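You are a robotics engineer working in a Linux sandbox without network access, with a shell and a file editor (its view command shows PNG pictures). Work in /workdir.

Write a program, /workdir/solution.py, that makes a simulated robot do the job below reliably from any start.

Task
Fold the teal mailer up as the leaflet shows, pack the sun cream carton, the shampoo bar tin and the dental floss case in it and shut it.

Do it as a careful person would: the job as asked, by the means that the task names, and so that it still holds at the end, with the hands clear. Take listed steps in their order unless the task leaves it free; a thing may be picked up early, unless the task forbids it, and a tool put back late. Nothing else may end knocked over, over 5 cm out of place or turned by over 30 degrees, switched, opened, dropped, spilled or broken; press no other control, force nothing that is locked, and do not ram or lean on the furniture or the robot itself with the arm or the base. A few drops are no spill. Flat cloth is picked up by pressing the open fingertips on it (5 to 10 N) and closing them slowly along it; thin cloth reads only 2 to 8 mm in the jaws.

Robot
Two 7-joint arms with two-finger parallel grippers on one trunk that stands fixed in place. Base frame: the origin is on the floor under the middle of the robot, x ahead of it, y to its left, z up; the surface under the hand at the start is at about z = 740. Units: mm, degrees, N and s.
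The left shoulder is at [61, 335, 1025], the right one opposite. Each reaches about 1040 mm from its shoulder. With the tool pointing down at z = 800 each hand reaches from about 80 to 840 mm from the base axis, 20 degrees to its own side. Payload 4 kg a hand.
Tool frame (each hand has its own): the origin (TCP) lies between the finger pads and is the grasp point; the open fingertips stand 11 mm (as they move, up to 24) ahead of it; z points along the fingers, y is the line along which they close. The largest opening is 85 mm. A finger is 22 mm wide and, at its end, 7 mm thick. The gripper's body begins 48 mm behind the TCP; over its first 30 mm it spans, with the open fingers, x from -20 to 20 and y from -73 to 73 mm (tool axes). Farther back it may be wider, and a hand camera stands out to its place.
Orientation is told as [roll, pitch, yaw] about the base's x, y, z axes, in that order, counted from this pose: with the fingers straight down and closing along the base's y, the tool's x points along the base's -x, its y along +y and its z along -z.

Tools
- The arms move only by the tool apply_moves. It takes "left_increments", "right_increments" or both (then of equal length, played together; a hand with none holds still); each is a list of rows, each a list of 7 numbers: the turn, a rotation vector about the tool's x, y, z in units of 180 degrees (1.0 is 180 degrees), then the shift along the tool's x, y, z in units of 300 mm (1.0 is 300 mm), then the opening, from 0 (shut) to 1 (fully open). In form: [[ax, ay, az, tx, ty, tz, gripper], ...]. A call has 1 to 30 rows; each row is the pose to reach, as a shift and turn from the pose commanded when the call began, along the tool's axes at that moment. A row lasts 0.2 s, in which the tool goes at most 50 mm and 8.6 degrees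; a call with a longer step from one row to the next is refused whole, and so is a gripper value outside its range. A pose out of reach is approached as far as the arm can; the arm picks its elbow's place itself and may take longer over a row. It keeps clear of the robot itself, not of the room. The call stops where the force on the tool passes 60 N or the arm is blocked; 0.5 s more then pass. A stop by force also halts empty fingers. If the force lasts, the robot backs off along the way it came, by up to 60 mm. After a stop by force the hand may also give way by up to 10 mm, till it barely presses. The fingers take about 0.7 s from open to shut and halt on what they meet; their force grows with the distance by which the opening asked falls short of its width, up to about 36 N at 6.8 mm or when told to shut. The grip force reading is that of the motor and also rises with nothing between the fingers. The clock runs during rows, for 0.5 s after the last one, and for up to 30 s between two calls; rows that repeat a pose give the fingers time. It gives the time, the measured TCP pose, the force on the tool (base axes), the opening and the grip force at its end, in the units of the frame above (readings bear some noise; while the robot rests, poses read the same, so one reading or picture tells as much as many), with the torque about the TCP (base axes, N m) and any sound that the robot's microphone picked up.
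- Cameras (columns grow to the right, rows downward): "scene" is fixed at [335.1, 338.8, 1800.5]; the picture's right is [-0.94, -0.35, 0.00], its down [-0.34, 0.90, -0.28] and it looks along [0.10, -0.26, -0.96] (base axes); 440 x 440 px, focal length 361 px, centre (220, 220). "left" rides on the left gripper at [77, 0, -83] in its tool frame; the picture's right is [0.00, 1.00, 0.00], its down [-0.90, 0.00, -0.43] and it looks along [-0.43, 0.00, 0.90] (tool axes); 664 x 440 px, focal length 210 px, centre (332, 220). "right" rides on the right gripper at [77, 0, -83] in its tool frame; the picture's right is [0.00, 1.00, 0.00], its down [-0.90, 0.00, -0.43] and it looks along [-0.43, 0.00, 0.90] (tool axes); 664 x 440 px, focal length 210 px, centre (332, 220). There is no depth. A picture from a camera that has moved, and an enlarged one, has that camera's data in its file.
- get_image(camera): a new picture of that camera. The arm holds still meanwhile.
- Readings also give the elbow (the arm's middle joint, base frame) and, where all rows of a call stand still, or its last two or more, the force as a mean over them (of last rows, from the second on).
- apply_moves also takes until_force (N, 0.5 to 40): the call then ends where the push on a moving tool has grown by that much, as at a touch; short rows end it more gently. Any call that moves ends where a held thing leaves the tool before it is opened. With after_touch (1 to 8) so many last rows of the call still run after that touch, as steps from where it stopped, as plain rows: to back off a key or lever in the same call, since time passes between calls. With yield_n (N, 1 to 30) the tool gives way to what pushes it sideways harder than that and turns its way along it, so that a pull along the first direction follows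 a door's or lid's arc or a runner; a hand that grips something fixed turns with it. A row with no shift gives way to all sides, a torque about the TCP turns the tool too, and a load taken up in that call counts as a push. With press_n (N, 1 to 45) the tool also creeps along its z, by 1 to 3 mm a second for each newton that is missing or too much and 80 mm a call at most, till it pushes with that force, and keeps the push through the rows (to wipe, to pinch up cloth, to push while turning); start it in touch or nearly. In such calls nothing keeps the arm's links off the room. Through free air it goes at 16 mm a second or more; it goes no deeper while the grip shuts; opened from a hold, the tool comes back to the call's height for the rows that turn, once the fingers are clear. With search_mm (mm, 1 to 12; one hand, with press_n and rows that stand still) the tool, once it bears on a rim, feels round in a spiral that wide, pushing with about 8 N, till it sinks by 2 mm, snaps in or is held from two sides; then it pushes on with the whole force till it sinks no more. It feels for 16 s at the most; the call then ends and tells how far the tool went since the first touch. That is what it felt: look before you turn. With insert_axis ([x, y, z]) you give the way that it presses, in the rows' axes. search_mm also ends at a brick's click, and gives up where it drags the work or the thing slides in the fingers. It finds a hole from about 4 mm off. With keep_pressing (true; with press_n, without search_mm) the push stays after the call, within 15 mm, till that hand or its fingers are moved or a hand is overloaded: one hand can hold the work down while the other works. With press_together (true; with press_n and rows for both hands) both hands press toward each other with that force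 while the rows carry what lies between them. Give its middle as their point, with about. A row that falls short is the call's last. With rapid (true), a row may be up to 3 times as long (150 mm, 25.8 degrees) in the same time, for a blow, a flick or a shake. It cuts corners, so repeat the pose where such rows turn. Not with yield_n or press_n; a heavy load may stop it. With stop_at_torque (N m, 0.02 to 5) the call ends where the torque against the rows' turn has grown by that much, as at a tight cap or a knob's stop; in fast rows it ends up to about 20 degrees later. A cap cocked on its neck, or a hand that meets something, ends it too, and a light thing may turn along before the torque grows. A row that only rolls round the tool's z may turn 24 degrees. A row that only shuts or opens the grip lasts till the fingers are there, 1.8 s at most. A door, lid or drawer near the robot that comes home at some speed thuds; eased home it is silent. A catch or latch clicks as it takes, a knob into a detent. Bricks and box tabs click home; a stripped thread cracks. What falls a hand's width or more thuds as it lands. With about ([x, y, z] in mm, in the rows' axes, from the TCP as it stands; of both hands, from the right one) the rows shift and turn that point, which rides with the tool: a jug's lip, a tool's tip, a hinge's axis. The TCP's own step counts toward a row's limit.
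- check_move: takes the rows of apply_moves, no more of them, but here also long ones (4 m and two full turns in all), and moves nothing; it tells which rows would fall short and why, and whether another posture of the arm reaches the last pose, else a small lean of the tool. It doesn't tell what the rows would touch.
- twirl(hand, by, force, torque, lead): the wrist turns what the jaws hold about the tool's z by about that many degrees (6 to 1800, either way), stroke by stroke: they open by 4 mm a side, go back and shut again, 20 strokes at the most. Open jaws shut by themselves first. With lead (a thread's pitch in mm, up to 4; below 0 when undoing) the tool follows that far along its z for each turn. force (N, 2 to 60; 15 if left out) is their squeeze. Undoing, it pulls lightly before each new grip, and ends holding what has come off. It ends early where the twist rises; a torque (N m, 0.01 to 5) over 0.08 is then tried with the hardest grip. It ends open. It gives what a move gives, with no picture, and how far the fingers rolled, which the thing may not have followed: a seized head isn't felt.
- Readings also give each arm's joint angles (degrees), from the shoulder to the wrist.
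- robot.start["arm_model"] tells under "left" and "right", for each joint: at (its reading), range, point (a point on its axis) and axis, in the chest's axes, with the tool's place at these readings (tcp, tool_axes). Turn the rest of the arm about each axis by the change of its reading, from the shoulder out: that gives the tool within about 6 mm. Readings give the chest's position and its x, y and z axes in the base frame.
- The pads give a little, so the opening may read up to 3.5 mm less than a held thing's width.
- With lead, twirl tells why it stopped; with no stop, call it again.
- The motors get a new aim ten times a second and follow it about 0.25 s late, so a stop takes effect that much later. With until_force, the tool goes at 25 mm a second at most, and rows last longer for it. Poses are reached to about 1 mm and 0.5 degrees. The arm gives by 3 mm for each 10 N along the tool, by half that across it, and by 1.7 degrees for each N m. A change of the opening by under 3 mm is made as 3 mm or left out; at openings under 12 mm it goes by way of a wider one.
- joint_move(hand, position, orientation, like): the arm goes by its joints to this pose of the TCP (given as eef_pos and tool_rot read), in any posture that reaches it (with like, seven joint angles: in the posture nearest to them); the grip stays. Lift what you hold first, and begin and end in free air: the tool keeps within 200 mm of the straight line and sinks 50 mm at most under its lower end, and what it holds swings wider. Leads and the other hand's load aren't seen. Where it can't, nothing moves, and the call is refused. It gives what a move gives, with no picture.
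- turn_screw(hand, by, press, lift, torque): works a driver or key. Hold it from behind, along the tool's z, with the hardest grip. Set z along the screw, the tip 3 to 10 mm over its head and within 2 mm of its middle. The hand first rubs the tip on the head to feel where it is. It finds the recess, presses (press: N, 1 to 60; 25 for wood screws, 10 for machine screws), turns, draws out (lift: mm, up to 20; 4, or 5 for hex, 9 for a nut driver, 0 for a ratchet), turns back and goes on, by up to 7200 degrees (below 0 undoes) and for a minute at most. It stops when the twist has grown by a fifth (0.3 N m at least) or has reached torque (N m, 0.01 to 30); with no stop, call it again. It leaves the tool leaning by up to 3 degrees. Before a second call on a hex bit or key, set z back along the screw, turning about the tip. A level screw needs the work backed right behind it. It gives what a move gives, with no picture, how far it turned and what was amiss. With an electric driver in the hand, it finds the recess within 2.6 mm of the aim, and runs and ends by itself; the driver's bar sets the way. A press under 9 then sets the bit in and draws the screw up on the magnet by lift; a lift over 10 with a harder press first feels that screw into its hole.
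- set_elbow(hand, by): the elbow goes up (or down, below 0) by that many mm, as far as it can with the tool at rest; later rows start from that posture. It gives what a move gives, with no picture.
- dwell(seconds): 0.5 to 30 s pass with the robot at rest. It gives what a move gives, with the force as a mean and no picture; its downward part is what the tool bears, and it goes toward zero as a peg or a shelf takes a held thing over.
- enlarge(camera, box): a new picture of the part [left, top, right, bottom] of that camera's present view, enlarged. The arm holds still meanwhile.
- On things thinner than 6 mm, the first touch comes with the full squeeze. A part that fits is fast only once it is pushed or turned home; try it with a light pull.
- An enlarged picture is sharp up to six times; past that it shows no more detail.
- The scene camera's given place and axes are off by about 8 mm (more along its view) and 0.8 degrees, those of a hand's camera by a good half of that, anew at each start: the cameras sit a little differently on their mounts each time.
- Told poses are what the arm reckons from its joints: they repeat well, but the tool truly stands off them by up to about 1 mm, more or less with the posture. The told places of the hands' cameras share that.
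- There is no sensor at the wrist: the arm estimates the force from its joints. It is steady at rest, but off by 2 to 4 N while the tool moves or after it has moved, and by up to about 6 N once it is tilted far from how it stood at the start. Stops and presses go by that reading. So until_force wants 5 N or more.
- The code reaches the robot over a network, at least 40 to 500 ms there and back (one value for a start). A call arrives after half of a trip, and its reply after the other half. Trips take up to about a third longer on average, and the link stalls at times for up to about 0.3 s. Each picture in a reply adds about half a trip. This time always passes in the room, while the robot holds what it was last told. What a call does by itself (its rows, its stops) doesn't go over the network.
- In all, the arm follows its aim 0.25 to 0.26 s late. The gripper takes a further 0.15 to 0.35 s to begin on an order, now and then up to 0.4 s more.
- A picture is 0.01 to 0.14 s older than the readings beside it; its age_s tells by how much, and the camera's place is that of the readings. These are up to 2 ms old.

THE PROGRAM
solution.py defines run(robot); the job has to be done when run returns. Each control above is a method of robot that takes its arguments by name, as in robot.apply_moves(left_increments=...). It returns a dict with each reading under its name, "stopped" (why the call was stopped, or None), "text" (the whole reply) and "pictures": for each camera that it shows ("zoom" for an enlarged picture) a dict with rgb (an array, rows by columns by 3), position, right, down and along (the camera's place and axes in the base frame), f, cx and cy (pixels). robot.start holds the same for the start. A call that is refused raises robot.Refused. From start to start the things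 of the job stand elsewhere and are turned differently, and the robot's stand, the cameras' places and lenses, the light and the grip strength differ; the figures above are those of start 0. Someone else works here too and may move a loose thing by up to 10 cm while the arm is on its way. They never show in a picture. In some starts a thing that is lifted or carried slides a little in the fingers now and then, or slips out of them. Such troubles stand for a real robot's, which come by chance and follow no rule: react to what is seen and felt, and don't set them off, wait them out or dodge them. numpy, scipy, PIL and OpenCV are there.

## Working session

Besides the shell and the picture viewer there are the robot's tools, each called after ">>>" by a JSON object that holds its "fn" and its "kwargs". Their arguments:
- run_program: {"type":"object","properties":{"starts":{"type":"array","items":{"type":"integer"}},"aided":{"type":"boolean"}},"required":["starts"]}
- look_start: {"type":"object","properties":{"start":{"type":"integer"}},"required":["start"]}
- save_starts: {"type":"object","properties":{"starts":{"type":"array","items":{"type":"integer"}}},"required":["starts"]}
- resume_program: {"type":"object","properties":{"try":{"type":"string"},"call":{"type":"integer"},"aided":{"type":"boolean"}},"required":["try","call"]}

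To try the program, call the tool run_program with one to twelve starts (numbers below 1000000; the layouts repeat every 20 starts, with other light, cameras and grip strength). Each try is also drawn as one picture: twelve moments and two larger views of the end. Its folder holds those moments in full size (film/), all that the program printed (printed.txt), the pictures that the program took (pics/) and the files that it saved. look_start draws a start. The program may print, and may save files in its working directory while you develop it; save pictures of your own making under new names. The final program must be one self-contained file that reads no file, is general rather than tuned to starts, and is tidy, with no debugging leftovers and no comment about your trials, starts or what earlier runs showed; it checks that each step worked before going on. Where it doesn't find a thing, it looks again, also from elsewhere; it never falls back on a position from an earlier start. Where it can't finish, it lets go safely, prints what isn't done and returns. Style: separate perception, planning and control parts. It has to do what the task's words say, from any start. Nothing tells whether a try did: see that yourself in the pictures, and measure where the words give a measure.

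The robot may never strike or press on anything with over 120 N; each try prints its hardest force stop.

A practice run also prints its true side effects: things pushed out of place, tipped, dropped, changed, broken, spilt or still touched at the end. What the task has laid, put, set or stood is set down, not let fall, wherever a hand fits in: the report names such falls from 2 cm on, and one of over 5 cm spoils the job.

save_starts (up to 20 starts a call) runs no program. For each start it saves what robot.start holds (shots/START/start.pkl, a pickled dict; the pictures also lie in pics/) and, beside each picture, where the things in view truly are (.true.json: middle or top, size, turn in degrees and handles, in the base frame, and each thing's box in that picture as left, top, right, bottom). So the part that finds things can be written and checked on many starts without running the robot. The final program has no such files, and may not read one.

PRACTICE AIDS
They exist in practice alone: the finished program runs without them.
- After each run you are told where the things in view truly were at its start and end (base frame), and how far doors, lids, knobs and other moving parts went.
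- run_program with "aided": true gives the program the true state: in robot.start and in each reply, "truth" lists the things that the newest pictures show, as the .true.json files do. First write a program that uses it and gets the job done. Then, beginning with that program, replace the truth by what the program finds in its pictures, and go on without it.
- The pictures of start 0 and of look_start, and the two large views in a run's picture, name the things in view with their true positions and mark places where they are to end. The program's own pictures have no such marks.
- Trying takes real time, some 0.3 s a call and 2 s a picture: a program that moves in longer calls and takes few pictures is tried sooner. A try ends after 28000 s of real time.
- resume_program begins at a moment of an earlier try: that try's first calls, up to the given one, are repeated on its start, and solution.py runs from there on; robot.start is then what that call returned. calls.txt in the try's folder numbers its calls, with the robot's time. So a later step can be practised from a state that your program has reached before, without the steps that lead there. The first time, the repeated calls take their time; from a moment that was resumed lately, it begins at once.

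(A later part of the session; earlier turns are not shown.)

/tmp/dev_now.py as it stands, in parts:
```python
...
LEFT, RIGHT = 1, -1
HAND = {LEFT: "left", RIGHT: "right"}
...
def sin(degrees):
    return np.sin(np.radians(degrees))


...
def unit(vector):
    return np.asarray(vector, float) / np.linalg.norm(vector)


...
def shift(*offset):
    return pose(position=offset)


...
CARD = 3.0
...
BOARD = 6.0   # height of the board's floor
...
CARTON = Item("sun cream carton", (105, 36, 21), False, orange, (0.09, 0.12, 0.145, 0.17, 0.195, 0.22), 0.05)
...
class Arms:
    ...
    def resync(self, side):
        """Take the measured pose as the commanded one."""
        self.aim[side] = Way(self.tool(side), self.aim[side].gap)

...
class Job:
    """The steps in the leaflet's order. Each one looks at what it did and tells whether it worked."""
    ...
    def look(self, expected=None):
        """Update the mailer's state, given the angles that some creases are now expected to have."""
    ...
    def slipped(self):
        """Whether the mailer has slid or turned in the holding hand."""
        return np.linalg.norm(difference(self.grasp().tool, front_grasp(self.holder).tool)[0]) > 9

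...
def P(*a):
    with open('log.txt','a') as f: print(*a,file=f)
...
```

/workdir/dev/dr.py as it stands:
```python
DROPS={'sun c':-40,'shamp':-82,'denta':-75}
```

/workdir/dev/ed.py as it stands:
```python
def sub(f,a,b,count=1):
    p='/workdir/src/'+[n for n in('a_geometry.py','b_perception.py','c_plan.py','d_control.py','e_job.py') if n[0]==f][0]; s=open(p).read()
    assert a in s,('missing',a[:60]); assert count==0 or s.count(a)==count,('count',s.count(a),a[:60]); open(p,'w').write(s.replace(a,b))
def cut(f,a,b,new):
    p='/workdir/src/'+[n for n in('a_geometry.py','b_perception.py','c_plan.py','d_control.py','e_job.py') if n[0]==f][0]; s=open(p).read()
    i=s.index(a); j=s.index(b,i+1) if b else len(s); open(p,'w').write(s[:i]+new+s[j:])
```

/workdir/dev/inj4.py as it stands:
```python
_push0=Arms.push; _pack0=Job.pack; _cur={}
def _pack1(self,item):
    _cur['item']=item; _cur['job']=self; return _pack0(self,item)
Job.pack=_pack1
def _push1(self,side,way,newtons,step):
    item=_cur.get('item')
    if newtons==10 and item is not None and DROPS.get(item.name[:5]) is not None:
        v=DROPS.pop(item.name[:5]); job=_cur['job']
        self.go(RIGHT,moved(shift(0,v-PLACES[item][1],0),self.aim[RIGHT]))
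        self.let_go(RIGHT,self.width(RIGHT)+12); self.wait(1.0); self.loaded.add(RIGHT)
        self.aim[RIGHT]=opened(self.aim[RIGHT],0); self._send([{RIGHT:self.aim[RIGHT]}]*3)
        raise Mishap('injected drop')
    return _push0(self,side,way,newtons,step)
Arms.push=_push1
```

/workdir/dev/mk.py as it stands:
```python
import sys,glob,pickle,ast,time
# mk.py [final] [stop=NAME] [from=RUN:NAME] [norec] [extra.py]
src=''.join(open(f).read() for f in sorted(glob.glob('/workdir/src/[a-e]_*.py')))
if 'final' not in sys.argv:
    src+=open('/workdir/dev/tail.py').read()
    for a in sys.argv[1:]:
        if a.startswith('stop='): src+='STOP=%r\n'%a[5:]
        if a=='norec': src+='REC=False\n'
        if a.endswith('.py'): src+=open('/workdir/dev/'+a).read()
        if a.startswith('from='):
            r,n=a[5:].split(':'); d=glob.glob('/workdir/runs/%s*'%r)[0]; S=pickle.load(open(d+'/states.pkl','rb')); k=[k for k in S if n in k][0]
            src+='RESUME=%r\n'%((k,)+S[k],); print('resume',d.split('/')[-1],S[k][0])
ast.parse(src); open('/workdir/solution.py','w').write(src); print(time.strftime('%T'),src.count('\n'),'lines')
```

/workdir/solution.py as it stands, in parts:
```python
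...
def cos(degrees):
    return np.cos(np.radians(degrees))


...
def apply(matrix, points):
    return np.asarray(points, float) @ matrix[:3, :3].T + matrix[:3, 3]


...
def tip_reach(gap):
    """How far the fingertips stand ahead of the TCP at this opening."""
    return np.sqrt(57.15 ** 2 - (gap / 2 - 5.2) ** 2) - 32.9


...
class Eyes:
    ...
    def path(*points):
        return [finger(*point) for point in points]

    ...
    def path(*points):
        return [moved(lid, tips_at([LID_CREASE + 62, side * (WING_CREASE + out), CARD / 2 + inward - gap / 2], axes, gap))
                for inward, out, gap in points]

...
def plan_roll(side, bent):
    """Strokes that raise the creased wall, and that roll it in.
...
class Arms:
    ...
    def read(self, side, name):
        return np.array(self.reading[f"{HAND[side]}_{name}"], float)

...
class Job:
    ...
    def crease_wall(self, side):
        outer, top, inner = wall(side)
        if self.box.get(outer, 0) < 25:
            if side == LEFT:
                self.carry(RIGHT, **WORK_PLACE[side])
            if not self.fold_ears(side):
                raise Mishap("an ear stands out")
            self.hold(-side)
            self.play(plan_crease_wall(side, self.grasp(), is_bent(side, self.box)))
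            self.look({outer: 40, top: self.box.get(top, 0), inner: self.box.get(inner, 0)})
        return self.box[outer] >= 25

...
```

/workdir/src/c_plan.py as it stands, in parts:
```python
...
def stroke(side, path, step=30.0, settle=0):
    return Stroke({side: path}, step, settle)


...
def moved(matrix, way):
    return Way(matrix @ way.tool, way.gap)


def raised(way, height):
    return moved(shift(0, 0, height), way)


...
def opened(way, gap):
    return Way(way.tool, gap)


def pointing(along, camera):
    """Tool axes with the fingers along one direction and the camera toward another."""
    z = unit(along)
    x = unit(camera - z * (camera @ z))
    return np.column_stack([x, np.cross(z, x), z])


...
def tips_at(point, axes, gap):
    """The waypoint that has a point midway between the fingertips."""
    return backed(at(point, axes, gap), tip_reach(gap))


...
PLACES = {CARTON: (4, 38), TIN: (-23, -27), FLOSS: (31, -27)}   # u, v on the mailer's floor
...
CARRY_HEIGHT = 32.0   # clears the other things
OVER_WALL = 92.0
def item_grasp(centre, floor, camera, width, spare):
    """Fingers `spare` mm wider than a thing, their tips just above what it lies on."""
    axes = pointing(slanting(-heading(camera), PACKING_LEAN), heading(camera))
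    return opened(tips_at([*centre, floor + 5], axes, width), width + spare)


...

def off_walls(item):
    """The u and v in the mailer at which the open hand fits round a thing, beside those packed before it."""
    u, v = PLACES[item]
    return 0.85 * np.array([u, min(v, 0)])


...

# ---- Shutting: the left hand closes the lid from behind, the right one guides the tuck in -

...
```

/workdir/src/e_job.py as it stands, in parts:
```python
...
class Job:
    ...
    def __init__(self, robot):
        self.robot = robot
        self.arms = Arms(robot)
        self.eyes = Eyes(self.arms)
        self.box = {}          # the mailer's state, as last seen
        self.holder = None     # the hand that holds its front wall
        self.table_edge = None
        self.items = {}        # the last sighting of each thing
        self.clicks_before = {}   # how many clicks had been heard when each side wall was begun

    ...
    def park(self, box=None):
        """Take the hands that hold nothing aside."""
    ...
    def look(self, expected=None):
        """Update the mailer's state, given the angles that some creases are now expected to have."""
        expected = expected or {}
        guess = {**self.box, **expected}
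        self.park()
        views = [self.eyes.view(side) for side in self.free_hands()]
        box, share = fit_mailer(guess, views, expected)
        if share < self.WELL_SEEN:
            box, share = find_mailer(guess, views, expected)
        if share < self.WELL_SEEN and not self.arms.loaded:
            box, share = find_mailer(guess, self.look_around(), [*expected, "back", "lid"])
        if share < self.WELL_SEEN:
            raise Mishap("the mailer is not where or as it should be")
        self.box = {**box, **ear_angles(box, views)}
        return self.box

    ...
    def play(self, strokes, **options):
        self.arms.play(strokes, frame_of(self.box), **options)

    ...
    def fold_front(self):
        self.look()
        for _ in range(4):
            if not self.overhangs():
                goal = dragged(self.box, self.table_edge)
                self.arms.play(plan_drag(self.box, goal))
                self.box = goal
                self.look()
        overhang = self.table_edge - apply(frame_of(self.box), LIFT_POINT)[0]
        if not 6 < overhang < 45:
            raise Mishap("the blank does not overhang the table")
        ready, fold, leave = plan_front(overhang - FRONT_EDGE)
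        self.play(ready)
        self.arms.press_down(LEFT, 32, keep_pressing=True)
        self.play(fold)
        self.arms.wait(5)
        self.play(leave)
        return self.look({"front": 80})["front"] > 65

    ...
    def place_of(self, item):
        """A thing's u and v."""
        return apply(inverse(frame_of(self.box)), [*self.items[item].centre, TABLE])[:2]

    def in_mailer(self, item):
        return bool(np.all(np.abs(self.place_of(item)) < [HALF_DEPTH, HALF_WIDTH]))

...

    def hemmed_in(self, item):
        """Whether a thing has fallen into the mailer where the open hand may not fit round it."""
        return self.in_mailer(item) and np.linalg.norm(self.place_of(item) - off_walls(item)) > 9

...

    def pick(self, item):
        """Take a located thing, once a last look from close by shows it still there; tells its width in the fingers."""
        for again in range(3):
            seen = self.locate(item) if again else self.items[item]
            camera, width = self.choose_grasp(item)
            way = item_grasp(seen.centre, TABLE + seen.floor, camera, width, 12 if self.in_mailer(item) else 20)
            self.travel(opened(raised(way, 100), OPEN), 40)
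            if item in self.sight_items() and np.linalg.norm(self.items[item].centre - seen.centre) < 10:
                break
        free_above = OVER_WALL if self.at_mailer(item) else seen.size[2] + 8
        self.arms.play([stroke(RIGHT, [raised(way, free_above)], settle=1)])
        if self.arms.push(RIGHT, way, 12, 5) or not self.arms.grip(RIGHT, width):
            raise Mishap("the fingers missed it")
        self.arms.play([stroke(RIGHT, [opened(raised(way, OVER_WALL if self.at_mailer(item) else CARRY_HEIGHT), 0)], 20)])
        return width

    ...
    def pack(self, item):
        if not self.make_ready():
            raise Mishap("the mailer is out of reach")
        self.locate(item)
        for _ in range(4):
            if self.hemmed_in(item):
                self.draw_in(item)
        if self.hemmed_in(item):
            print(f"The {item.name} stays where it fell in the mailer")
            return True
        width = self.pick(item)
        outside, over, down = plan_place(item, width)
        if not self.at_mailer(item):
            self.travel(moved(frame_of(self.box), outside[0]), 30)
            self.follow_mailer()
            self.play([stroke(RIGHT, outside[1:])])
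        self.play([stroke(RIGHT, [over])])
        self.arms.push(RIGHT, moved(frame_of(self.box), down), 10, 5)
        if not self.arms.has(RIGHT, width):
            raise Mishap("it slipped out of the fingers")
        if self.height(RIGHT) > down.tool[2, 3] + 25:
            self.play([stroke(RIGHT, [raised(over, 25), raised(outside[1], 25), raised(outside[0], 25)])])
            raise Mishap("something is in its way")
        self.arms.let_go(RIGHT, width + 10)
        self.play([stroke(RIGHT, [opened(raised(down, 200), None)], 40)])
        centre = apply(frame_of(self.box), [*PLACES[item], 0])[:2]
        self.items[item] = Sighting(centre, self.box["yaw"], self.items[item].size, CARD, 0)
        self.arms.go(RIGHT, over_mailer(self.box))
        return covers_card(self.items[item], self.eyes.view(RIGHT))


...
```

```bash
cd /workdir/dev; cat > /tmp/e.py <<'E'
from ed import *
cut('c','def off_walls(item):','# ---- Shutting','''def berth(item, carton_v):
    """A thing's u and v in the packed mailer: the small things go to the half that the carton leaves free."""
    u, v = PLACES[item]
    return np.array([u, -v if item is not CARTON and carton_v < 0 else v])


def off_walls(item, place, goal):
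    """For a thing that lies at `place` in the mailer: the u and v on its way to `goal` where the open hand fits round it."""
    return np.array([0.85 * goal[0], np.clip(place[1], -36, 36) if item is CARTON else goal[1]])


def plan_draw_in(place, goal):
    """For a thing that lies at this u and v: the shut fingers over it, and their slide that draws it to a goal."""
    u, v = np.clip(place, (-40, -76), (40, 76))
    slide = np.append(goal - place, 0)
    return tips_at([u, v, OVER_WALL], pointing([sin(u / 4), sin(v / 3), -1], -U), 0), slide + 3 * unit(slide)


def plan_place(goal, width):
    """Waypoints of a held thing: outside the mailer, above its u and v, and set down there."""
    down = opened(item_grasp(goal, CARD - 0.5, 180, width, 0), 0)
    outside = [moved(shift(0, out - goal[1], height), down)
               for out, height in ((-260, CARRY_HEIGHT + BOARD), (-190, OVER_WALL))]
    return outside, raised(down, OVER_WALL), down


''')
sub('e','''        self.clicks_before = {}''','''        self.retaken = []      # the things that were to be taken up again inside it, once for each try
        self.clicks_before = {}''')
cut('e','    def hemmed_in(self, item):','        self.park()\n        self.play([stroke(LEFT, [raised(over','''    def goal_of(self, item):
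        return berth(item, self.place_of(CARTON)[1])

    def free_place(self, item):
        return off_walls(item, self.place_of(item), self.goal_of(item))

    def hemmed_in(self, item):
        """Whether a thing has fallen into the mailer where the open hand may not fit round it."""
        return self.in_mailer(item) and np.linalg.norm(self.place_of(item) - self.free_place(item)) > 8

    def draw_in(self, item):
        """Press a fingertip on a thing in the mailer and slide it away from the walls."""
        over, slide = plan_draw_in(self.place_of(item), self.free_place(item))
''')
sub('e','''    def pick(self, item):
''','''    def can_retake(self, item):
        """Free a thing that has fallen into the mailer; tells whether to try setting it down anew."""
        for _ in range(4):
            if self.hemmed_in(item):
                self.draw_in(item)
        self.retaken.append(item)
        return not self.hemmed_in(item) and self.retaken.count(item) <= 2

    def pick(self, item):
''')
sub('e','''        for _ in range(4):
            if self.hemmed_in(item):
                self.draw_in(item)
        if self.hemmed_in(item):
            print(''','''        if self.in_mailer(item) and not self.can_retake(item):
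            print(''')
sub('e','''        width = self.pick(item)
        outside, over, down = plan_place(item, width)''','''        width, goal = self.pick(item), self.goal_of(item)
        outside, over, down = plan_place(goal, width)''')
sub('e','[*PLACES[item], 0])[:2]','[*goal, 0])[:2]')
E
PYTHONPATH=. python3 /tmp/e.py; sed -i 's/v-PLACES\[item\]\[1\]/v-job.goal_of(item)[1]/' inj4.py; python3 mk.py "from=078_start52:pack the sun" norec inj4.py dr.py; sed -n '/def sight_items/,/def choose_grasp/p' ../src/e_job.py
```

```text
resume 078_start52 166
12:38:22 1809 lines
    def sight_items(self):
        """Note every thing that the right hand sees on the table, and tell which these are."""
        view, found = self.eyes.view(RIGHT), set()
        for item in PLACES:
            for seen in sight_item(item, view):
                if seen.misfit < 0.38 and self.table_edge < seen.centre[0] < 800 and abs(seen.centre[1]) < 600:
                    self.items[item] = seen
                    found.add(item)
                    break
        return found

    def find(self, item):
        """Look for a thing from one place after another."""
        for way in [*ITEM_LOOKOUTS, over_mailer(self.box), over_mailer(self.box, 70)]:
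            self.travel(way)
            if item in self.sight_items():
                return
        raise Mishap("it is nowhere to be seen")

    def choose_grasp(self, item):
```

>>> {"fn": "resume_program", "kwargs": {"try": "078_start52", "call": 166, "aided": true}}

```text
start 52: the program ran to its end; ended at 719 s after 230 calls; force stops 0; side effects: none; picture: runs/084_start52/film.png
truly, at the start (base frame, mm): teal mailer middle [455.0, 180.0, 741.0], turned -68.0 degrees; sun cream carton middle [427.0, -193.0, 756.0], turned -80.0 degrees; teal mailer inside top [459.0, 181.0, 743.0], turned -68.0 degrees; shampoo bar tin middle [505.0, -171.0, 755.0], turned -91.0 degrees; dental floss case middle [592.0, -181.0, 754.0], turned -77.0 degrees; teal mailer back wall middle [551.0, 219.0, 741.0], turned to -0.0 degrees (shut 90.0, open 0.0); teal mailer left back ear middle [498.0, 343.0, 741.0], turned to 0.0 degrees (shut 90.0, open 0.0); teal mailer left outer wall middle [400.0, 314.0, 741.0], turned to 0.0 degrees (shut 90.0, open 0.0); teal mailer right back ear middle [601.0, 93.0, 741.0], turned to 0.0 degrees (shut 90.0, open 0.0); teal mailer lid middle [644.0, 258.0, 741.0], turned to 0.0 degrees (shut 90.0, open 0.0); toiletry board middle [511.0, -183.0, 745.0], turned -83.0 degrees; teal mailer front wall middle [360.0, 140.0, 741.0], turned to 0.0 degrees (shut 90.0, open 0.0); teal mailer right outer wall middle [510.0, 46.0, 741.0], turned to 0.0 degrees (shut 90.0, open 0.0); teal mailer left wall top middle [385.0, 351.0, 741.0], turned to 0.0 degrees (shut 90.0, open 0.0); teal mailer left lid wing middle [597.0, 373.0, 741.0], turned to 0.0 degrees (shut 90.0, open 0.0); teal mailer right wall top middle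 [526.0, 9.0, 741.0], turned to 0.0 degrees (shut 90.0, open 0.0)
truly, at the end (base frame, mm): toiletry board middle [511.0, -183.0, 745.0], turned -83.0 degrees; teal mailer back wall middle [448.0, 207.0, 778.0], turned to 91.0 degrees (shut 90.0, open 0.0); teal mailer front wall middle [449.0, 74.0, 778.0], turned to 89.3 degrees (shut 90.0, open 0.0); teal mailer tuck flap middle [449.0, 77.0, 777.0], turned to 88.7 degrees (shut 90.0, open 0.0); teal mailer lid middle [448.0, 141.0, 812.0], turned to 91.0 degrees (shut 90.0, open 0.0); teal mailer right wall top middle [554.0, 142.0, 815.0], turned to 90.1 degrees (shut 90.0, open 0.0); teal mailer left wall top middle [343.0, 141.0, 814.0], turned to 91.1 degrees (shut 90.0, open 0.0); teal mailer left lid wing middle [351.0, 141.0, 785.0], turned to 89.5 degrees (shut 90.0, open 0.0); teal mailer right inner wall middle [550.0, 142.0, 779.0], turned to 89.4 degrees (shut 90.0, open 0.0); teal mailer left inner wall middle [347.0, 141.0, 778.0], turned to 88.3 degrees (shut 90.0, open 0.0); teal mailer right outer wall middle [557.0, 142.0, 778.0], turned to 89.6 degrees (shut 90.0, open 0.0); teal mailer left outer wall middle [340.0, 141.0, 778.0], turned to 89.6 degrees (shut 90.0, open 0.0)
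truly, parts that move: teal mailer back wall turns from 90 (shut) to 0 (open) degrees: -0 at the start, -0 to 91.1 on the way, 91 at the end; teal mailer left back ear turns from 90 (shut) to 0 (open) degrees: 0 at the start, 0 to 89.6 on the way, 89.6 at the end; teal mailer left outer wall turns from 90 (shut) to 0 (open) degrees: 0 at the start, 0 to 89.6 on the way, 89.6 at the end; teal mailer right back ear turns from 90 (shut) to 0 (open) degrees: 0 at the start, 0 to 89.6 on the way, 89.6 at the end; teal mailer lid turns from 90 (shut) to 0 (open) degrees: 0 at the start, -23.7 to 91 on the way, 91 at the end; teal mailer front wall turns from 90 (shut) to 0 (open) degrees: 0 at the start, 0 to 91 on the way, 89.3 at the end; teal mailer right outer wall turns from 90 (shut) to 0 (open) degrees: 0 at the start, 0 to 89.6 on the way, 89.6 at the end; teal mailer left wall top turns from 90 (shut) to 0 (open) degrees: 0 at the start, 0 to 92 on the way, 91.1 at the end
Could not pack the sun cream carton: injected drop
Could not pack the shampoo bar tin: injected drop
Could not pack the dental floss case: injected drop
The mailer is folded, packed and shut.
```

```bash
cd /workdir/runs; awk '/^== fold the tuck/{c=1} !c' $(ls -d 084*)/log.txt | grep -E "^==|^!!|draw_in|thud|stopped" | cut -c1-130; tail -n 1 $(ls -d 084*)/log.txt
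```

```text
== pack the sun cream carton call 166 t=320 edge 312
!! Could not pack the sun cream carton: injected drop
== pack the shampoo bar tin call 216 t=395 edge 312
!! Could not pack the shampoo bar tin: injected drop
255 draw_in L[-25 -45 92] F[1 0 -1] w0  
256 draw_in L[-25 -45 24] F[0 2 2] w0 e14  stopped in row 16 (left hand): the force on the tool changed by as much as 
257 draw_in L[-18 -24 24] F[1 3 6] w0  
258 draw_in L[-19 -24 221] F[0 0 1] w0  
== pack the dental floss case call 277 t=511 edge 312
!! Could not pack the dental floss case: injected drop
== end t=718 lG=90 rG=89 lW=91 rW=90 lO=90 rO=90 lI=88 lBE=90 rI=89 rBE=90 T=89 L=91 F=89 B=91 rFE=90 sun c[8 41 13] shamp[-21 -29 12] denta[37 -30 11]
```

```bash
cd /workdir/dev; cat > /tmp/e.py <<'E'
from ed import *
cut('c','def berth(item, carton_v):','def off_walls','''def places_with(carton_v):
    """The things' u and v in the mailer, with the carton in the half where this v lies."""
    return {item: np.array([u, v if carton_v > 0 else -v]) for item, (u, v) in PLACES.items()}


''')
sub('c','''    """For a thing that lies at `place` in the mailer: the u and v on its way to `goal` where the open hand fits round it."""''','''    """The u and v, between a fallen thing's place and its goal, at which the open hand fits round it."""''')
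sub('e','''        self.retaken = []      # the things that were to be taken up again inside it, once for each try
''','''        self.goals = places_with(1)
        self.retaken = []      # the things that were to be taken up again inside the mailer, once for each try
''')
cut('e','    def goal_of(self, item):','    def hemmed_in','''    def free_place(self, item):
        return off_walls(item, self.place_of(item), self.goals[item])

''')
sub('e','''            print(f"The {item.name} stays where it fell in the mailer")
''','''            print(f"The {item.name} stays where it fell in the mailer")
            if item is CARTON:
                self.goals = places_with(self.place_of(item)[1])
''')
sub('e','''        width, goal = self.pick(item), self.goal_of(item)
        outside, over, down = plan_place(goal, width)''','''        width = self.pick(item)
        outside, over, down = plan_place(self.goals[item], width)''')
sub('e','[*goal, 0])[:2]','[*self.goals[item], 0])[:2]')
E
PYTHONPATH=. python3 /tmp/e.py; sed -i 's/job.goal_of(item)/job.goals[item]/' inj4.py; echo "DROPS={'sun c':-95}" > dr.py; python3 mk.py "from=078_start52:pack the sun" norec inj4.py dr.py
```

```text
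resume 078_start52 166
12:45:15 1808 lines
```

>>> {"fn": "resume_program", "kwargs": {"try": "078_start52", "call": 166, "aided": true}}

```text
start 52: the program ran to its end; ended at 659 s after 196 calls; force stops 0; side effects: none; picture: runs/085_start52/film.png
truly, at the start (base frame, mm): teal mailer middle [455.0, 180.0, 741.0], turned -68.0 degrees; sun cream carton middle [427.0, -193.0, 756.0], turned -80.0 degrees; teal mailer inside top [459.0, 181.0, 743.0], turned -68.0 degrees; shampoo bar tin middle [505.0, -171.0, 755.0], turned -91.0 degrees; dental floss case middle [592.0, -181.0, 754.0], turned -77.0 degrees; teal mailer back wall middle [551.0, 219.0, 741.0], turned to -0.0 degrees (shut 90.0, open 0.0); teal mailer left back ear middle [498.0, 343.0, 741.0], turned to 0.0 degrees (shut 90.0, open 0.0); teal mailer left outer wall middle [400.0, 314.0, 741.0], turned to 0.0 degrees (shut 90.0, open 0.0); teal mailer right back ear middle [601.0, 93.0, 741.0], turned to 0.0 degrees (shut 90.0, open 0.0); teal mailer lid middle [644.0, 258.0, 741.0], turned to 0.0 degrees (shut 90.0, open 0.0); toiletry board middle [511.0, -183.0, 745.0], turned -83.0 degrees; teal mailer front wall middle [360.0, 140.0, 741.0], turned to 0.0 degrees (shut 90.0, open 0.0); teal mailer right outer wall middle [510.0, 46.0, 741.0], turned to 0.0 degrees (shut 90.0, open 0.0); teal mailer left wall top middle [385.0, 351.0, 741.0], turned to 0.0 degrees (shut 90.0, open 0.0); teal mailer left lid wing middle [597.0, 373.0, 741.0], turned to 0.0 degrees (shut 90.0, open 0.0); teal mailer right wall top middle [526.0, 9.0, 741.0], turned to 0.0 degrees (shut 90.0, open 0.0)
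truly, at the end (base frame, mm): toiletry board middle [511.0, -183.0, 745.0], turned -83.0 degrees; teal mailer back wall middle [449.0, 208.0, 778.0], turned to 91.0 degrees (shut 90.0, open 0.0); teal mailer front wall middle [451.0, 75.0, 778.0], turned to 89.3 degrees (shut 90.0, open 0.0); teal mailer tuck flap middle [451.0, 78.0, 777.0], turned to 88.6 degrees (shut 90.0, open 0.0); teal mailer lid middle [450.0, 142.0, 812.0], turned to 91.0 degrees (shut 90.0, open 0.0); teal mailer right wall top middle [555.0, 143.0, 815.0], turned to 90.2 degrees (shut 90.0, open 0.0); teal mailer left wall top middle [345.0, 140.0, 814.0], turned to 91.1 degrees (shut 90.0, open 0.0); teal mailer left lid wing middle [352.0, 141.0, 785.0], turned to 89.2 degrees (shut 90.0, open 0.0); teal mailer right inner wall middle [551.0, 143.0, 778.0], turned to 89.3 degrees (shut 90.0, open 0.0); teal mailer left inner wall middle [348.0, 141.0, 778.0], turned to 88.3 degrees (shut 90.0, open 0.0); teal mailer right outer wall middle [558.0, 143.0, 778.0], turned to 89.6 degrees (shut 90.0, open 0.0); teal mailer left outer wall middle [341.0, 140.0, 778.0], turned to 89.6 degrees (shut 90.0, open 0.0)
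truly, parts that move: teal mailer back wall turns from 90 (shut) to 0 (open) degrees: -0 at the start, -0 to 91.1 on the way, 91 at the end; teal mailer left back ear turns from 90 (shut) to 0 (open) degrees: 0 at the start, 0 to 89.6 on the way, 89.6 at the end; teal mailer left outer wall turns from 90 (shut) to 0 (open) degrees: 0 at the start, 0 to 89.6 on the way, 89.6 at the end; teal mailer right back ear turns from 90 (shut) to 0 (open) degrees: 0 at the start, 0 to 89.6 on the way, 89.6 at the end; teal mailer lid turns from 90 (shut) to 0 (open) degrees: 0 at the start, -23.8 to 91 on the way, 91 at the end; teal mailer front wall turns from 90 (shut) to 0 (open) degrees: 0 at the start, 0 to 91 on the way, 89.3 at the end; teal mailer right outer wall turns from 90 (shut) to 0 (open) degrees: 0 at the start, 0 to 89.6 on the way, 89.6 at the end; teal mailer left wall top turns from 90 (shut) to 0 (open) degrees: 0 at the start, 0 to 92 on the way, 91.1 at the end
Could not pack the sun cream carton: injected drop
The sun cream carton stays where it fell in the mailer
The mailer is folded, packed and shut.
```

```bash
cd /workdir/runs; awk '/^== fold the tuck/{c=1} !c' $(ls -d 085*)/log.txt | grep -E "^==|^!!|draw_in|thud|stopped" | cut -c1-130; tail -n 1 $(ls -d 085*)/log.txt
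```

```text
== pack the sun cream carton call 166 t=320 edge 312
!! Could not pack the sun cream carton: injected drop
206 draw_in L[1 -62 92] F[0 0 1] w0  
207 draw_in L[1 -61 25] F[1 0 3] w0 e15  stopped in row 16 (left hand): the force on the tool changed by as much as 
208 draw_in L[3 -33 23] F[0 -1 2] w0 [-3 2 0 0]  
209 draw_in L[3 -32 224] F[0 1 0] w0  
216 draw_in L[1 -60 92] F[1 0 2] w0  
217 draw_in L[2 -59 25] F[1 1 2] w0 e15  stopped in row 16 (left hand): the force on the tool changed by as much as 
218 draw_in L[4 -33 22] F[1 0 0] w0 [-2 4 0 0]  
219 draw_in L[4 -32 222] F[0 1 -1] w0  
226 draw_in L[1 -57 91] F[0 1 2] w0  
227 draw_in L[2 -57 25] F[1 0 2] w0 e15  stopped in row 16 (left hand): the force on the tool changed by as much as 
228 draw_in L[3 -36 25] F[-1 -2 8] w0 [0 19 -1 0]  
229 draw_in L[3 -34 222] F[1 1 1] w0  
238 draw_in L[-1 -61 94] F[-1 1 2] w0  
239 draw_in L[-1 -60 25] F[0 0 3] w0 e15  stopped in row 16 (left hand): the force on the tool changed by as much as 
240 draw_in L[3 -35 25] F[1 -1 6] w0 [1 19 -1 0]  
241 draw_in L[3 -34 222] F[-1 0 1] w0 [0 19 -1 0]  
!! The sun cream carton stays where it fell in the mailer
== pack the shampoo bar tin call 248 t=466 edge 312
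== pack the dental floss case call 275 t=507 edge 312
== end t=659 lG=89 rG=89 lW=91 rW=90 lO=90 rO=90 lI=88 lBE=90 rI=89 rBE=90 T=89 L=91 F=89 B=91 rFE=90 sun c[2 -61 13] shamp[-21 26 12] denta[35 24 11]
```

```bash
cd /workdir/dev; cat > lk.py <<'E'
_lw=Job.lock_wall; _once=[]
def _lw1(self,side):
    if not _once:
        _once.append(1)
        for s in HAND: self.arms.resync(s)
        self.look({'left outer wall':40,'left wall top':0,'left inner wall':0}); P('slipped?',self.slipped(),self.box['y'])
    return _lw(self,side)
Job.lock_wall=_lw1
E
python3 mk.py "from=078_start59:lock the left" "stop=pack the sun" norec lk.py
```

```text
resume 078_start59 143
12:50:50 1802 lines
```

>>> {"fn": "resume_program", "kwargs": {"try": "070_start59", "call": 152, "aided": true}}

```text
start 59: the program ran to its end; ended at 373 s after 33 calls; force stops 0; side effects: none; picture: runs/086_start59/film.png
truly, at the start (base frame, mm): teal mailer middle [391.0, 73.0, 741.0], turned -109.0 degrees; sun cream carton middle [428.0, -271.0, 756.0], turned -96.0 degrees; teal mailer inside top [395.0, 71.0, 743.0], turned -109.0 degrees; shampoo bar tin middle [508.0, -272.0, 755.0], turned -107.0 degrees; dental floss case middle [589.0, -305.0, 754.0], turned -93.0 degrees; teal mailer back wall middle [489.0, 40.0, 741.0], turned to -0.0 degrees (shut 90.0, open 0.0); toiletry board middle [511.0, -284.0, 745.0], turned -99.0 degrees; teal mailer left back ear middle [531.0, 168.0, 741.0], turned to 0.0 degrees (shut 90.0, open 0.0); teal mailer lid middle [585.0, 8.0, 741.0], turned to 0.0 degrees (shut 90.0, open 0.0); teal mailer right back ear middle [445.0, -88.0, 741.0], turned to 0.0 degrees (shut 90.0, open 0.0); teal mailer left outer wall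 middle [438.0, 210.0, 741.0], turned to 0.0 degrees (shut 90.0, open 0.0); teal mailer right outer wall middle [345.0, -65.0, 741.0], turned to 0.0 degrees (shut 90.0, open 0.0); teal mailer front wall middle [294.0, 106.0, 741.0], turned to 0.0 degrees (shut 90.0, open 0.0); teal mailer left lid wing middle [626.0, 125.0, 741.0], turned to 0.0 degrees (shut 90.0, open 0.0); teal mailer right lid wing middle [546.0, -111.0, 741.0], turned to 0.0 degrees (shut 90.0, open 0.0); teal mailer left wall top middle [450.0, 248.0, 741.0], turned to 0.0 degrees (shut 90.0, open 0.0)
truly, at the end (base frame, mm): teal mailer middle [420.0, 201.0, 741.0], turned -90.0 degrees; sun cream carton middle [430.0, -270.0, 756.0], turned -97.0 degrees; teal mailer inside top [424.0, 201.0, 743.0], turned -90.0 degrees; shampoo bar tin middle [511.0, -272.0, 755.0], turned -108.0 degrees; dental floss case middle [591.0, -306.0, 754.0], turned -94.0 degrees; teal mailer left lid wing middle [514.0, 325.0, 875.0], turned to 0.0 degrees (shut 90.0, open 0.0); teal mailer right lid wing middle [513.0, 76.0, 875.0], turned to 0.9 degrees (shut 90.0, open 0.0); teal mailer left wall top middle [421.0, 306.0, 814.0], turned to 92.7 degrees (shut 90.0, open 0.0); teal mailer right wall top middle [420.0, 96.0, 815.0], turned to 90.3 degrees (shut 90.0, open 0.0); teal mailer left outer wall middle [421.0, 310.0, 778.0], turned to 89.6 degrees (shut 90.0, open 0.0); teal mailer right outer wall middle [420.0, 93.0, 778.0], turned to 89.6 degrees (shut 90.0, open 0.0); teal mailer left inner wall middle [421.0, 302.0, 778.0], turned to 86.7 degrees (shut 90.0, open 0.0); teal mailer right inner wall middle [420.0, 100.0, 778.0], turned to 89.1 degrees (shut 90.0, open 0.0); teal mailer left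 back ear middle [457.0, 306.0, 777.0], turned to 89.6 degrees (shut 90.0, open 0.0); teal mailer right back ear middle [457.0, 96.0, 777.0], turned to 89.6 degrees (shut 90.0, open 0.0); teal mailer tuck flap middle [553.0, 201.0, 964.0], turned to -0.0 degrees (shut 90.0, open 0.0)
truly, parts that move: teal mailer back wall turns from 90 (shut) to 0 (open) degrees: -0 at the start, -0 to 89.2 on the way, 89.2 at the end; teal mailer left back ear turns from 90 (shut) to 0 (open) degrees: 0 at the start, 0 to 90 on the way, 89.6 at the end; teal mailer lid turns from 90 (shut) to 0 (open) degrees: 0 at the start, -22.9 to 0 on the way, -22.9 at the end; teal mailer right back ear turns from 90 (shut) to 0 (open) degrees: 0 at the start, 0 to 89.6 on the way, 89.6 at the end; teal mailer left outer wall turns from 90 (shut) to 0 (open) degrees: 0 at the start, 0 to 90.3 on the way, 89.6 at the end; teal mailer right outer wall turns from 90 (shut) to 0 (open) degrees: 0 at the start, 0 to 89.6 on the way, 89.6 at the end; teal mailer front wall turns from 90 (shut) to 0 (open) degrees: 0 at the start, 0 to 90.6 on the way, 90.1 at the end; teal mailer left lid wing turns from 90 (shut) to 0 (open) degrees: 0 at the start, 0 to 0.6 on the way, 0 at the end
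Could not lock the left wall: the mailer is not where or as it should be
```

```bash
cd /workdir/runs; cut -c1-150 $(ls -d 086*)/log.txt
```

```text
== lock the left wall call 143 t=320 edge 212
144 LOOK fit_ 1: s0.44 err[-4.9 -12.4 1.3] lW=1/1 lI=0/1 0.2s
144 LOOK find 1: s0.13 err[56.0 -102.1 5.9] lW=0/1 lI=0/1 0.3s
!! Could not lock the left wall: the mailer is not where or as it should be
145 set_down R[-66 -39 36] F[0 1 2] w3 F=90 rI=89 rO=90 rW=91 rBE=90 B=88 lFE=86 lBE=85 L=-21 [0 -9 0 9]  
146 back_off R[-66 -39 36] F[0 1 2] w23 lO=28 [1 -11 -2 0]  
147 back_off R[-66 -65 101] F[0 3 0] w23  
148 back_off R[-66 -66 218] F[-1 1 2] w23  
149 park R[1 -243 233] F[0 2 3] w85  
151 LOOK fit_ 2: s0.92 err[-0.2 -0.1 0.6] lO=29/28 lW=1/1 lI=-1/1 0.3s
   EARS lBE=86/85 lFE=88/86
152 hold R[-68 -40 39] F[2 2 3] w51 rFE=90 [0 0 -1 0]  
153 hold R[-69 -39 35] F[2 0 4] w3 [-3 1 0 0]  
154 roll_wall L[-6 230 63] F[4 21 14] w0 e13 bf88.4/90.6 z72.9 w0.0 [-4 -9 0 0]  
155 roll_wall L[-8 114 125] F[1 1 1] w0 lFE=89 lI=12 lBE=89 lW=12 lO=80 bf?/90.1 [-3 0 0 0]  
156 roll_wall L[-8 97 99] F[0 0 2] w55 lI=23 lW=24 lO=90 bf?/90.0  
157 roll_wall L[-8 86 48] F[1 0 3] w49 lI=20 lW=98 bf88.4/90.0 z68.9 w48.6 [-3 1 0 0]  
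158 roll_wall L[-9 93 8] F[1 -1 2] w38 lI=58 bf88.4/90.1 z30.8 w38.0  
159 roll_wall L[-8 97 9] F[0 -2 1] w29 lI=69 lW=95 bf?/90.1 z32.2 w29.3 [-3 2 0 0]  
160 pinch_wall L[-8 105 9] F[0 1 4] w9 lI=109 lW=71 bf?/90.1 z33.7 w9.1 [-3 0 0 0]  
161 roll_wall L[-8 106 10] F[0 0 0] w16 lI=101 lW=78 bf?/90.1 z33.8 w16.3 [-3 1 0 0]  
162 roll_wall L[-8 106 9] F[0 0 0] w10 bf?/90.0 z33.7 w9.5  
163 roll_wall L[-8 105 3] F[-2 0 2] w9 e22 lI=89 lW=91 bf?/90.1 z27.6 w9.1 [-3 0 0 0] click, click stopped in row 12 (left hand): the force on the too
164 roll_wall L[-9 104 9] F[-1 -1 0] w43 bf?/90.1 z30.5 w42.6  
165 roll_wall L[-8 104 6] F[0 -1 2] w43 e22 lI=87 bf?/90.1 z27.5 w42.6  stopped in row 12 (left hand): the force on the tool changed by as much as 
166 roll_wall L[-8 105 101] F[0 0 1] w43 bf?/90.1 [-3 1 0 0]  
167 park L[-6 242 233] F[-1 0 1] w85 [-2 1 0 0]  
168 LOOK fit_ 1: s0.93 err[-0.5 -1.0 0.2] B=89/89 lO=94/90 lW=90/93 lI=90/87 0.2s
== slide the mailer over for packing call 168 t=365 edge 212
169 park L[-20 211 233] F[0 1 2] w85 [0 1 0 0]  
170 carry R[-81 -69 35] F[0 1 1] w3 [-15 -29 0 0]  
171 LOOK fit_ 1: s0.94 err[-0.3 -1.7 0.7] 0.1s
172 release R[-66 -38 37] F[0 1 2] w42 [-1 2 0 0]  
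173 release R[-67 -72 120] F[-1 3 3] w42  
174 park R[1 -241 234] F[-1 2 3] w85  
176 LOOK fit_ 2: s0.91 err[3.0 -0.1 0.2] 0.2s
== end t=373 F=90 rI=89 rO=90 rW=90 rBE=90 B=89 lFE=90 lI=87 lBE=90 lW=93 L=-23 lO=90 rG=1 lG=0 T=-0 rFE=90 sun c[10 -471 16] shamp[91 -473 15] denta[
```

```bash
cd /workdir/runs; python3 - <<'E'
import glob,re,numpy as np
V={'r':[], 'l':[]}
for d in sorted(glob.glob('06[0-4]_*')+glob.glob('078_*')+glob.glob('047_*')):
    try: L=open(d+'/log.txt').read().split('\n')
    except: continue
    cur=None
    for l in L:
        if l.startswith('== crease the'): cur=l[14]
        elif l.startswith('=='): cur=None
        elif cur and 'LOOK' in l:
            m=re.search(cur+r'O=(-?\d+)/(-?\d+)',l)
            if m: V[cur].append((int(m.group(1)),int(m.group(2))))
for k,v in V.items(): print(k,v)
E
python3 - <<'E'
import sys; sys.path.insert(0,'/workdir')
from solution import *
for bent in (False,True):
    e,r=plan_roll(LEFT,bent)
    print([np.round(apply(w.tool,tip_reach(w.gap)*W)) for w in e[0].paths[LEFT]])
for a in (25,28,31,34,38): print(a,round(108.5+150*cos(a)),round(1.5+150*sin(a)))
E
```

```text
r [(40, 40), (38, 38), (40, 40), (37, 36), (37, 37), (40, 40), (38, 38), (39, 39), (40, 41), (39, 39), (38, 39), (40, 40), (40, 40), (39, 40), (38, 39), (41, 40), (39, 39), (41, 41), (41, 41), (39, 40), (40, 40), (39, 39), (38, 38), (38, 38), (39, 39), (40, 40), (40, 40), (39, 39), (38, 38), (40, 40)]
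l [(38, 85), (37, 86), (38, 85), (39, 85), (38, 86), (39, 86), (38, 86), (38, 86), (38, 38), (38, 86), (38, 85), (38, 85), (38, 85), (38, 85), (37, 85), (37, 86), (39, 85), (39, 85), (38, 85), (38, 86), (38, 85), (38, 85), (38, 86), (38, 86), (40, 86), (38, 85), (38, 86), (38, 85), (39, 86)]
[array([ -8., 290., 170.]), array([ -8., 280.,  70.]), array([ -8., 218.,  58.])]
[array([ -8., 305., 204.]), array([ -8., 293., 103.]), array([ -8., 149.,  52.])]
25 244 65
28 241 72
31 237 79
34 233 85
38 227 94
```

```bash
cd /workdir/dev; cat > /tmp/e.py <<'E'
from ed import *
sub('e','''        if self.box.get(outer, 0) < 25:
''','''        if self.box.get(outer, 0) < 33:   # too low for a finger to pass freely under it
''')
E
PYTHONPATH=. python3 /tmp/e.py; python3 mk.py final; cd /workdir; python3 -m pyflakes solution.py 2>&1 | head; awk 'length>125' solution.py | wc -l; diff /tmp/solution_070.py solution.py; md5sum solution.py; rm -rf /tmp/src_087; cp -r src /tmp/src_087; cp solution.py /tmp/solution_087.py
```

```text
12:52:53 1686 lines
python3.13: No module named pyflakes
0
932a933,941
> def plan_pinch(side):
>     """Squeeze the rolled wall flat, which brings its tabs up to their slots."""
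>     return [stroke(side, [astride(side, 3, 0)], 4, settle=4)]
> 
> 
> def plan_ease(side, *gaps):
>     return [stroke(side, [astride(side, 3, gap)], settle=2) for gap in gaps]
> 
> 
934c943
<     """Strokes that bring the tabs over their slots, each with the goal of the palm's push after it.
---
>     """For each of the palm's two pushes on the wall's top: the strokes before it, and its goal.
938,942c947
<     def opening(gap):
<         return stroke(side, [astride(side, 3, gap)], settle=2)
< 
<     pinch = stroke(side, [astride(side, 3, 0)], 4, settle=4)
<     return [([pinch, opening(16), opening(3 * CARD)], astride(side, -22, 3 * CARD)), ([opening(42)], astride(side, -22, 42))]
---
>     return [(plan_ease(side, *gaps), astride(side, -22, gaps[-1])) for gaps in ((16, 3 * CARD), (42,))]
948c953
< PLACES = {TIN: (-23, 27), FLOSS: (31, 27), CARTON: (4, -38)}   # u, v on the mailer's floor
---
> PLACES = {CARTON: (4, 38), TIN: (-23, -27), FLOSS: (31, -27)}   # u, v on the mailer's floor
1010,1013c1015,1017
< def off_walls(item):
<     """The u and v in the mailer at which the open hand fits round a thing, beside those packed before it."""
<     u, v = PLACES[item]
<     return np.array([0.8 * u, min(0.9 * v, -18)])
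---
> def places_with(carton_v):
>     """The things' u and v in the mailer, with the carton in the half where this v lies."""
>     return {item: np.array([u, v if carton_v > 0 else -v]) for item, (u, v) in PLACES.items()}
1016,1017c1020,1026
< def plan_draw_in(item, place):
<     """For a thing that lies at this u and v: the shut fingers over it, and their slide that draws it off the walls."""
---
> def off_walls(item, place, goal):
>     """The u and v, between a fallen thing's place and its goal, at which the open hand fits round it."""
>     return np.array([0.85 * goal[0], np.clip(place[1], -36, 36) if item is CARTON else goal[1]])
> 
> 
> def plan_draw_in(place, goal):
>     """For a thing that lies at this u and v: the shut fingers over it, and their slide that draws it to a goal."""
1019,1020c1028,1029
<     slide = np.append(off_walls(item) - place, 0)
<     return tips_at([u, v, OVER_WALL], pointing([sin(u / 4), sin(v / 3), -1], -U), 0), slide + 5 * unit(slide)
---
>     slide = np.append(goal - place, 0)
>     return tips_at([u, v, OVER_WALL], pointing([sin(u / 4), sin(v / 3), -1], -U), 0), slide + 3 * unit(slide)
1023,1027c1032,1036
< def plan_place(item, width):
<     """Waypoints of a held thing: outside the mailer, above its place, and set down there."""
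<     u, v = PLACES[item]
<     down = opened(item_grasp((u, v), CARD - 0.5, 180, width, 0), 0)
<     outside = [moved(shift(0, out - v, height), down) for out, height in ((-260, CARRY_HEIGHT + BOARD), (-190, OVER_WALL))]
---
> def plan_place(goal, width):
>     """Waypoints of a held thing: outside the mailer, above its u and v, and set down there."""
>     down = opened(item_grasp(goal, CARD - 0.5, 180, width, 0), 0)
>     outside = [moved(shift(0, out - goal[1], height), down)
>                for out, height in ((-260, CARRY_HEIGHT + BOARD), (-190, OVER_WALL))]
1058c1067
<              in ((58, -55, 85, 5), (63, -56, 84, 3), (69, -62, 83, 3))]
---
>              in ((58, -55, 85, 5), (63, -56, 84, 3), (68, -57, 84, 3), (72, -62, 83, 3))]
1231a1241,1242
>         self.goals = places_with(1)
>         self.retaken = []      # the things that were to be taken up again inside the mailer, once for each try
1335a1347,1350
>     def slipped(self):
>         """Whether the mailer has slid or turned in the holding hand."""
>         return np.linalg.norm(difference(self.grasp().tool, front_grasp(self.holder).tool)[0]) > 9
> 
1337c1352
<         if self.holder == side:
---
>         if self.holder == side and not self.slipped():
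1444c1459
<         if self.box.get(outer, 0) < 25:
---
>         if self.box.get(outer, 0) < 33:   # too low for a finger to pass freely under it
1453a1469,1479
>     def pinch_wall(self, side):
>         """Squeeze the rolled wall flat. Where its tabs bind, ease off and squeeze again."""
>         for _ in range(3):
>             self.arms.loaded.add(side)
>             self.play(plan_pinch(side))
>             self.arms.loaded.discard(side)
>             if self.arms.has(side, 3 * CARD):
>                 return
>             self.play(plan_ease(side, 30))
>         raise Mishap("its tabs bind")
> 
1457a1484
>         self.pinch_wall(side)
1579a1607,1609
>     def free_place(self, item):
>         return off_walls(item, self.place_of(item), self.goals[item])
> 
1582c1612
<         return self.in_mailer(item) and np.linalg.norm(self.place_of(item) - off_walls(item)) > 9
---
>         return self.in_mailer(item) and np.linalg.norm(self.place_of(item) - self.free_place(item)) > 8
1586c1616
<         over, slide = plan_draw_in(item, self.place_of(item))
---
>         over, slide = plan_draw_in(self.place_of(item), self.free_place(item))
1594a1625,1632
>     def can_retake(self, item):
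>         """Free a thing that has fallen into the mailer; tells whether to try setting it down anew."""
>         for _ in range(4):
>             if self.hemmed_in(item):
>                 self.draw_in(item)
>         self.retaken.append(item)
>         return not self.hemmed_in(item) and self.retaken.count(item) <= 2
> 
1621,1624c1659
<         for _ in range(4):
<             if self.hemmed_in(item):
<                 self.draw_in(item)
<         if self.hemmed_in(item):
---
>         if self.in_mailer(item) and not self.can_retake(item):
1625a1661,1662
>             if item is CARTON:
>                 self.goals = places_with(self.place_of(item)[1])
1628c1665
<         outside, over, down = plan_place(item, width)
---
>         outside, over, down = plan_place(self.goals[item], width)
1642c1679
<         centre = apply(frame_of(self.box), [*PLACES[item], 0])[:2]
---
>         centre = apply(frame_of(self.box), [*self.goals[item], 0])[:2]
445eb63c507f83b85ac10ce9a4584582  solution.py
```

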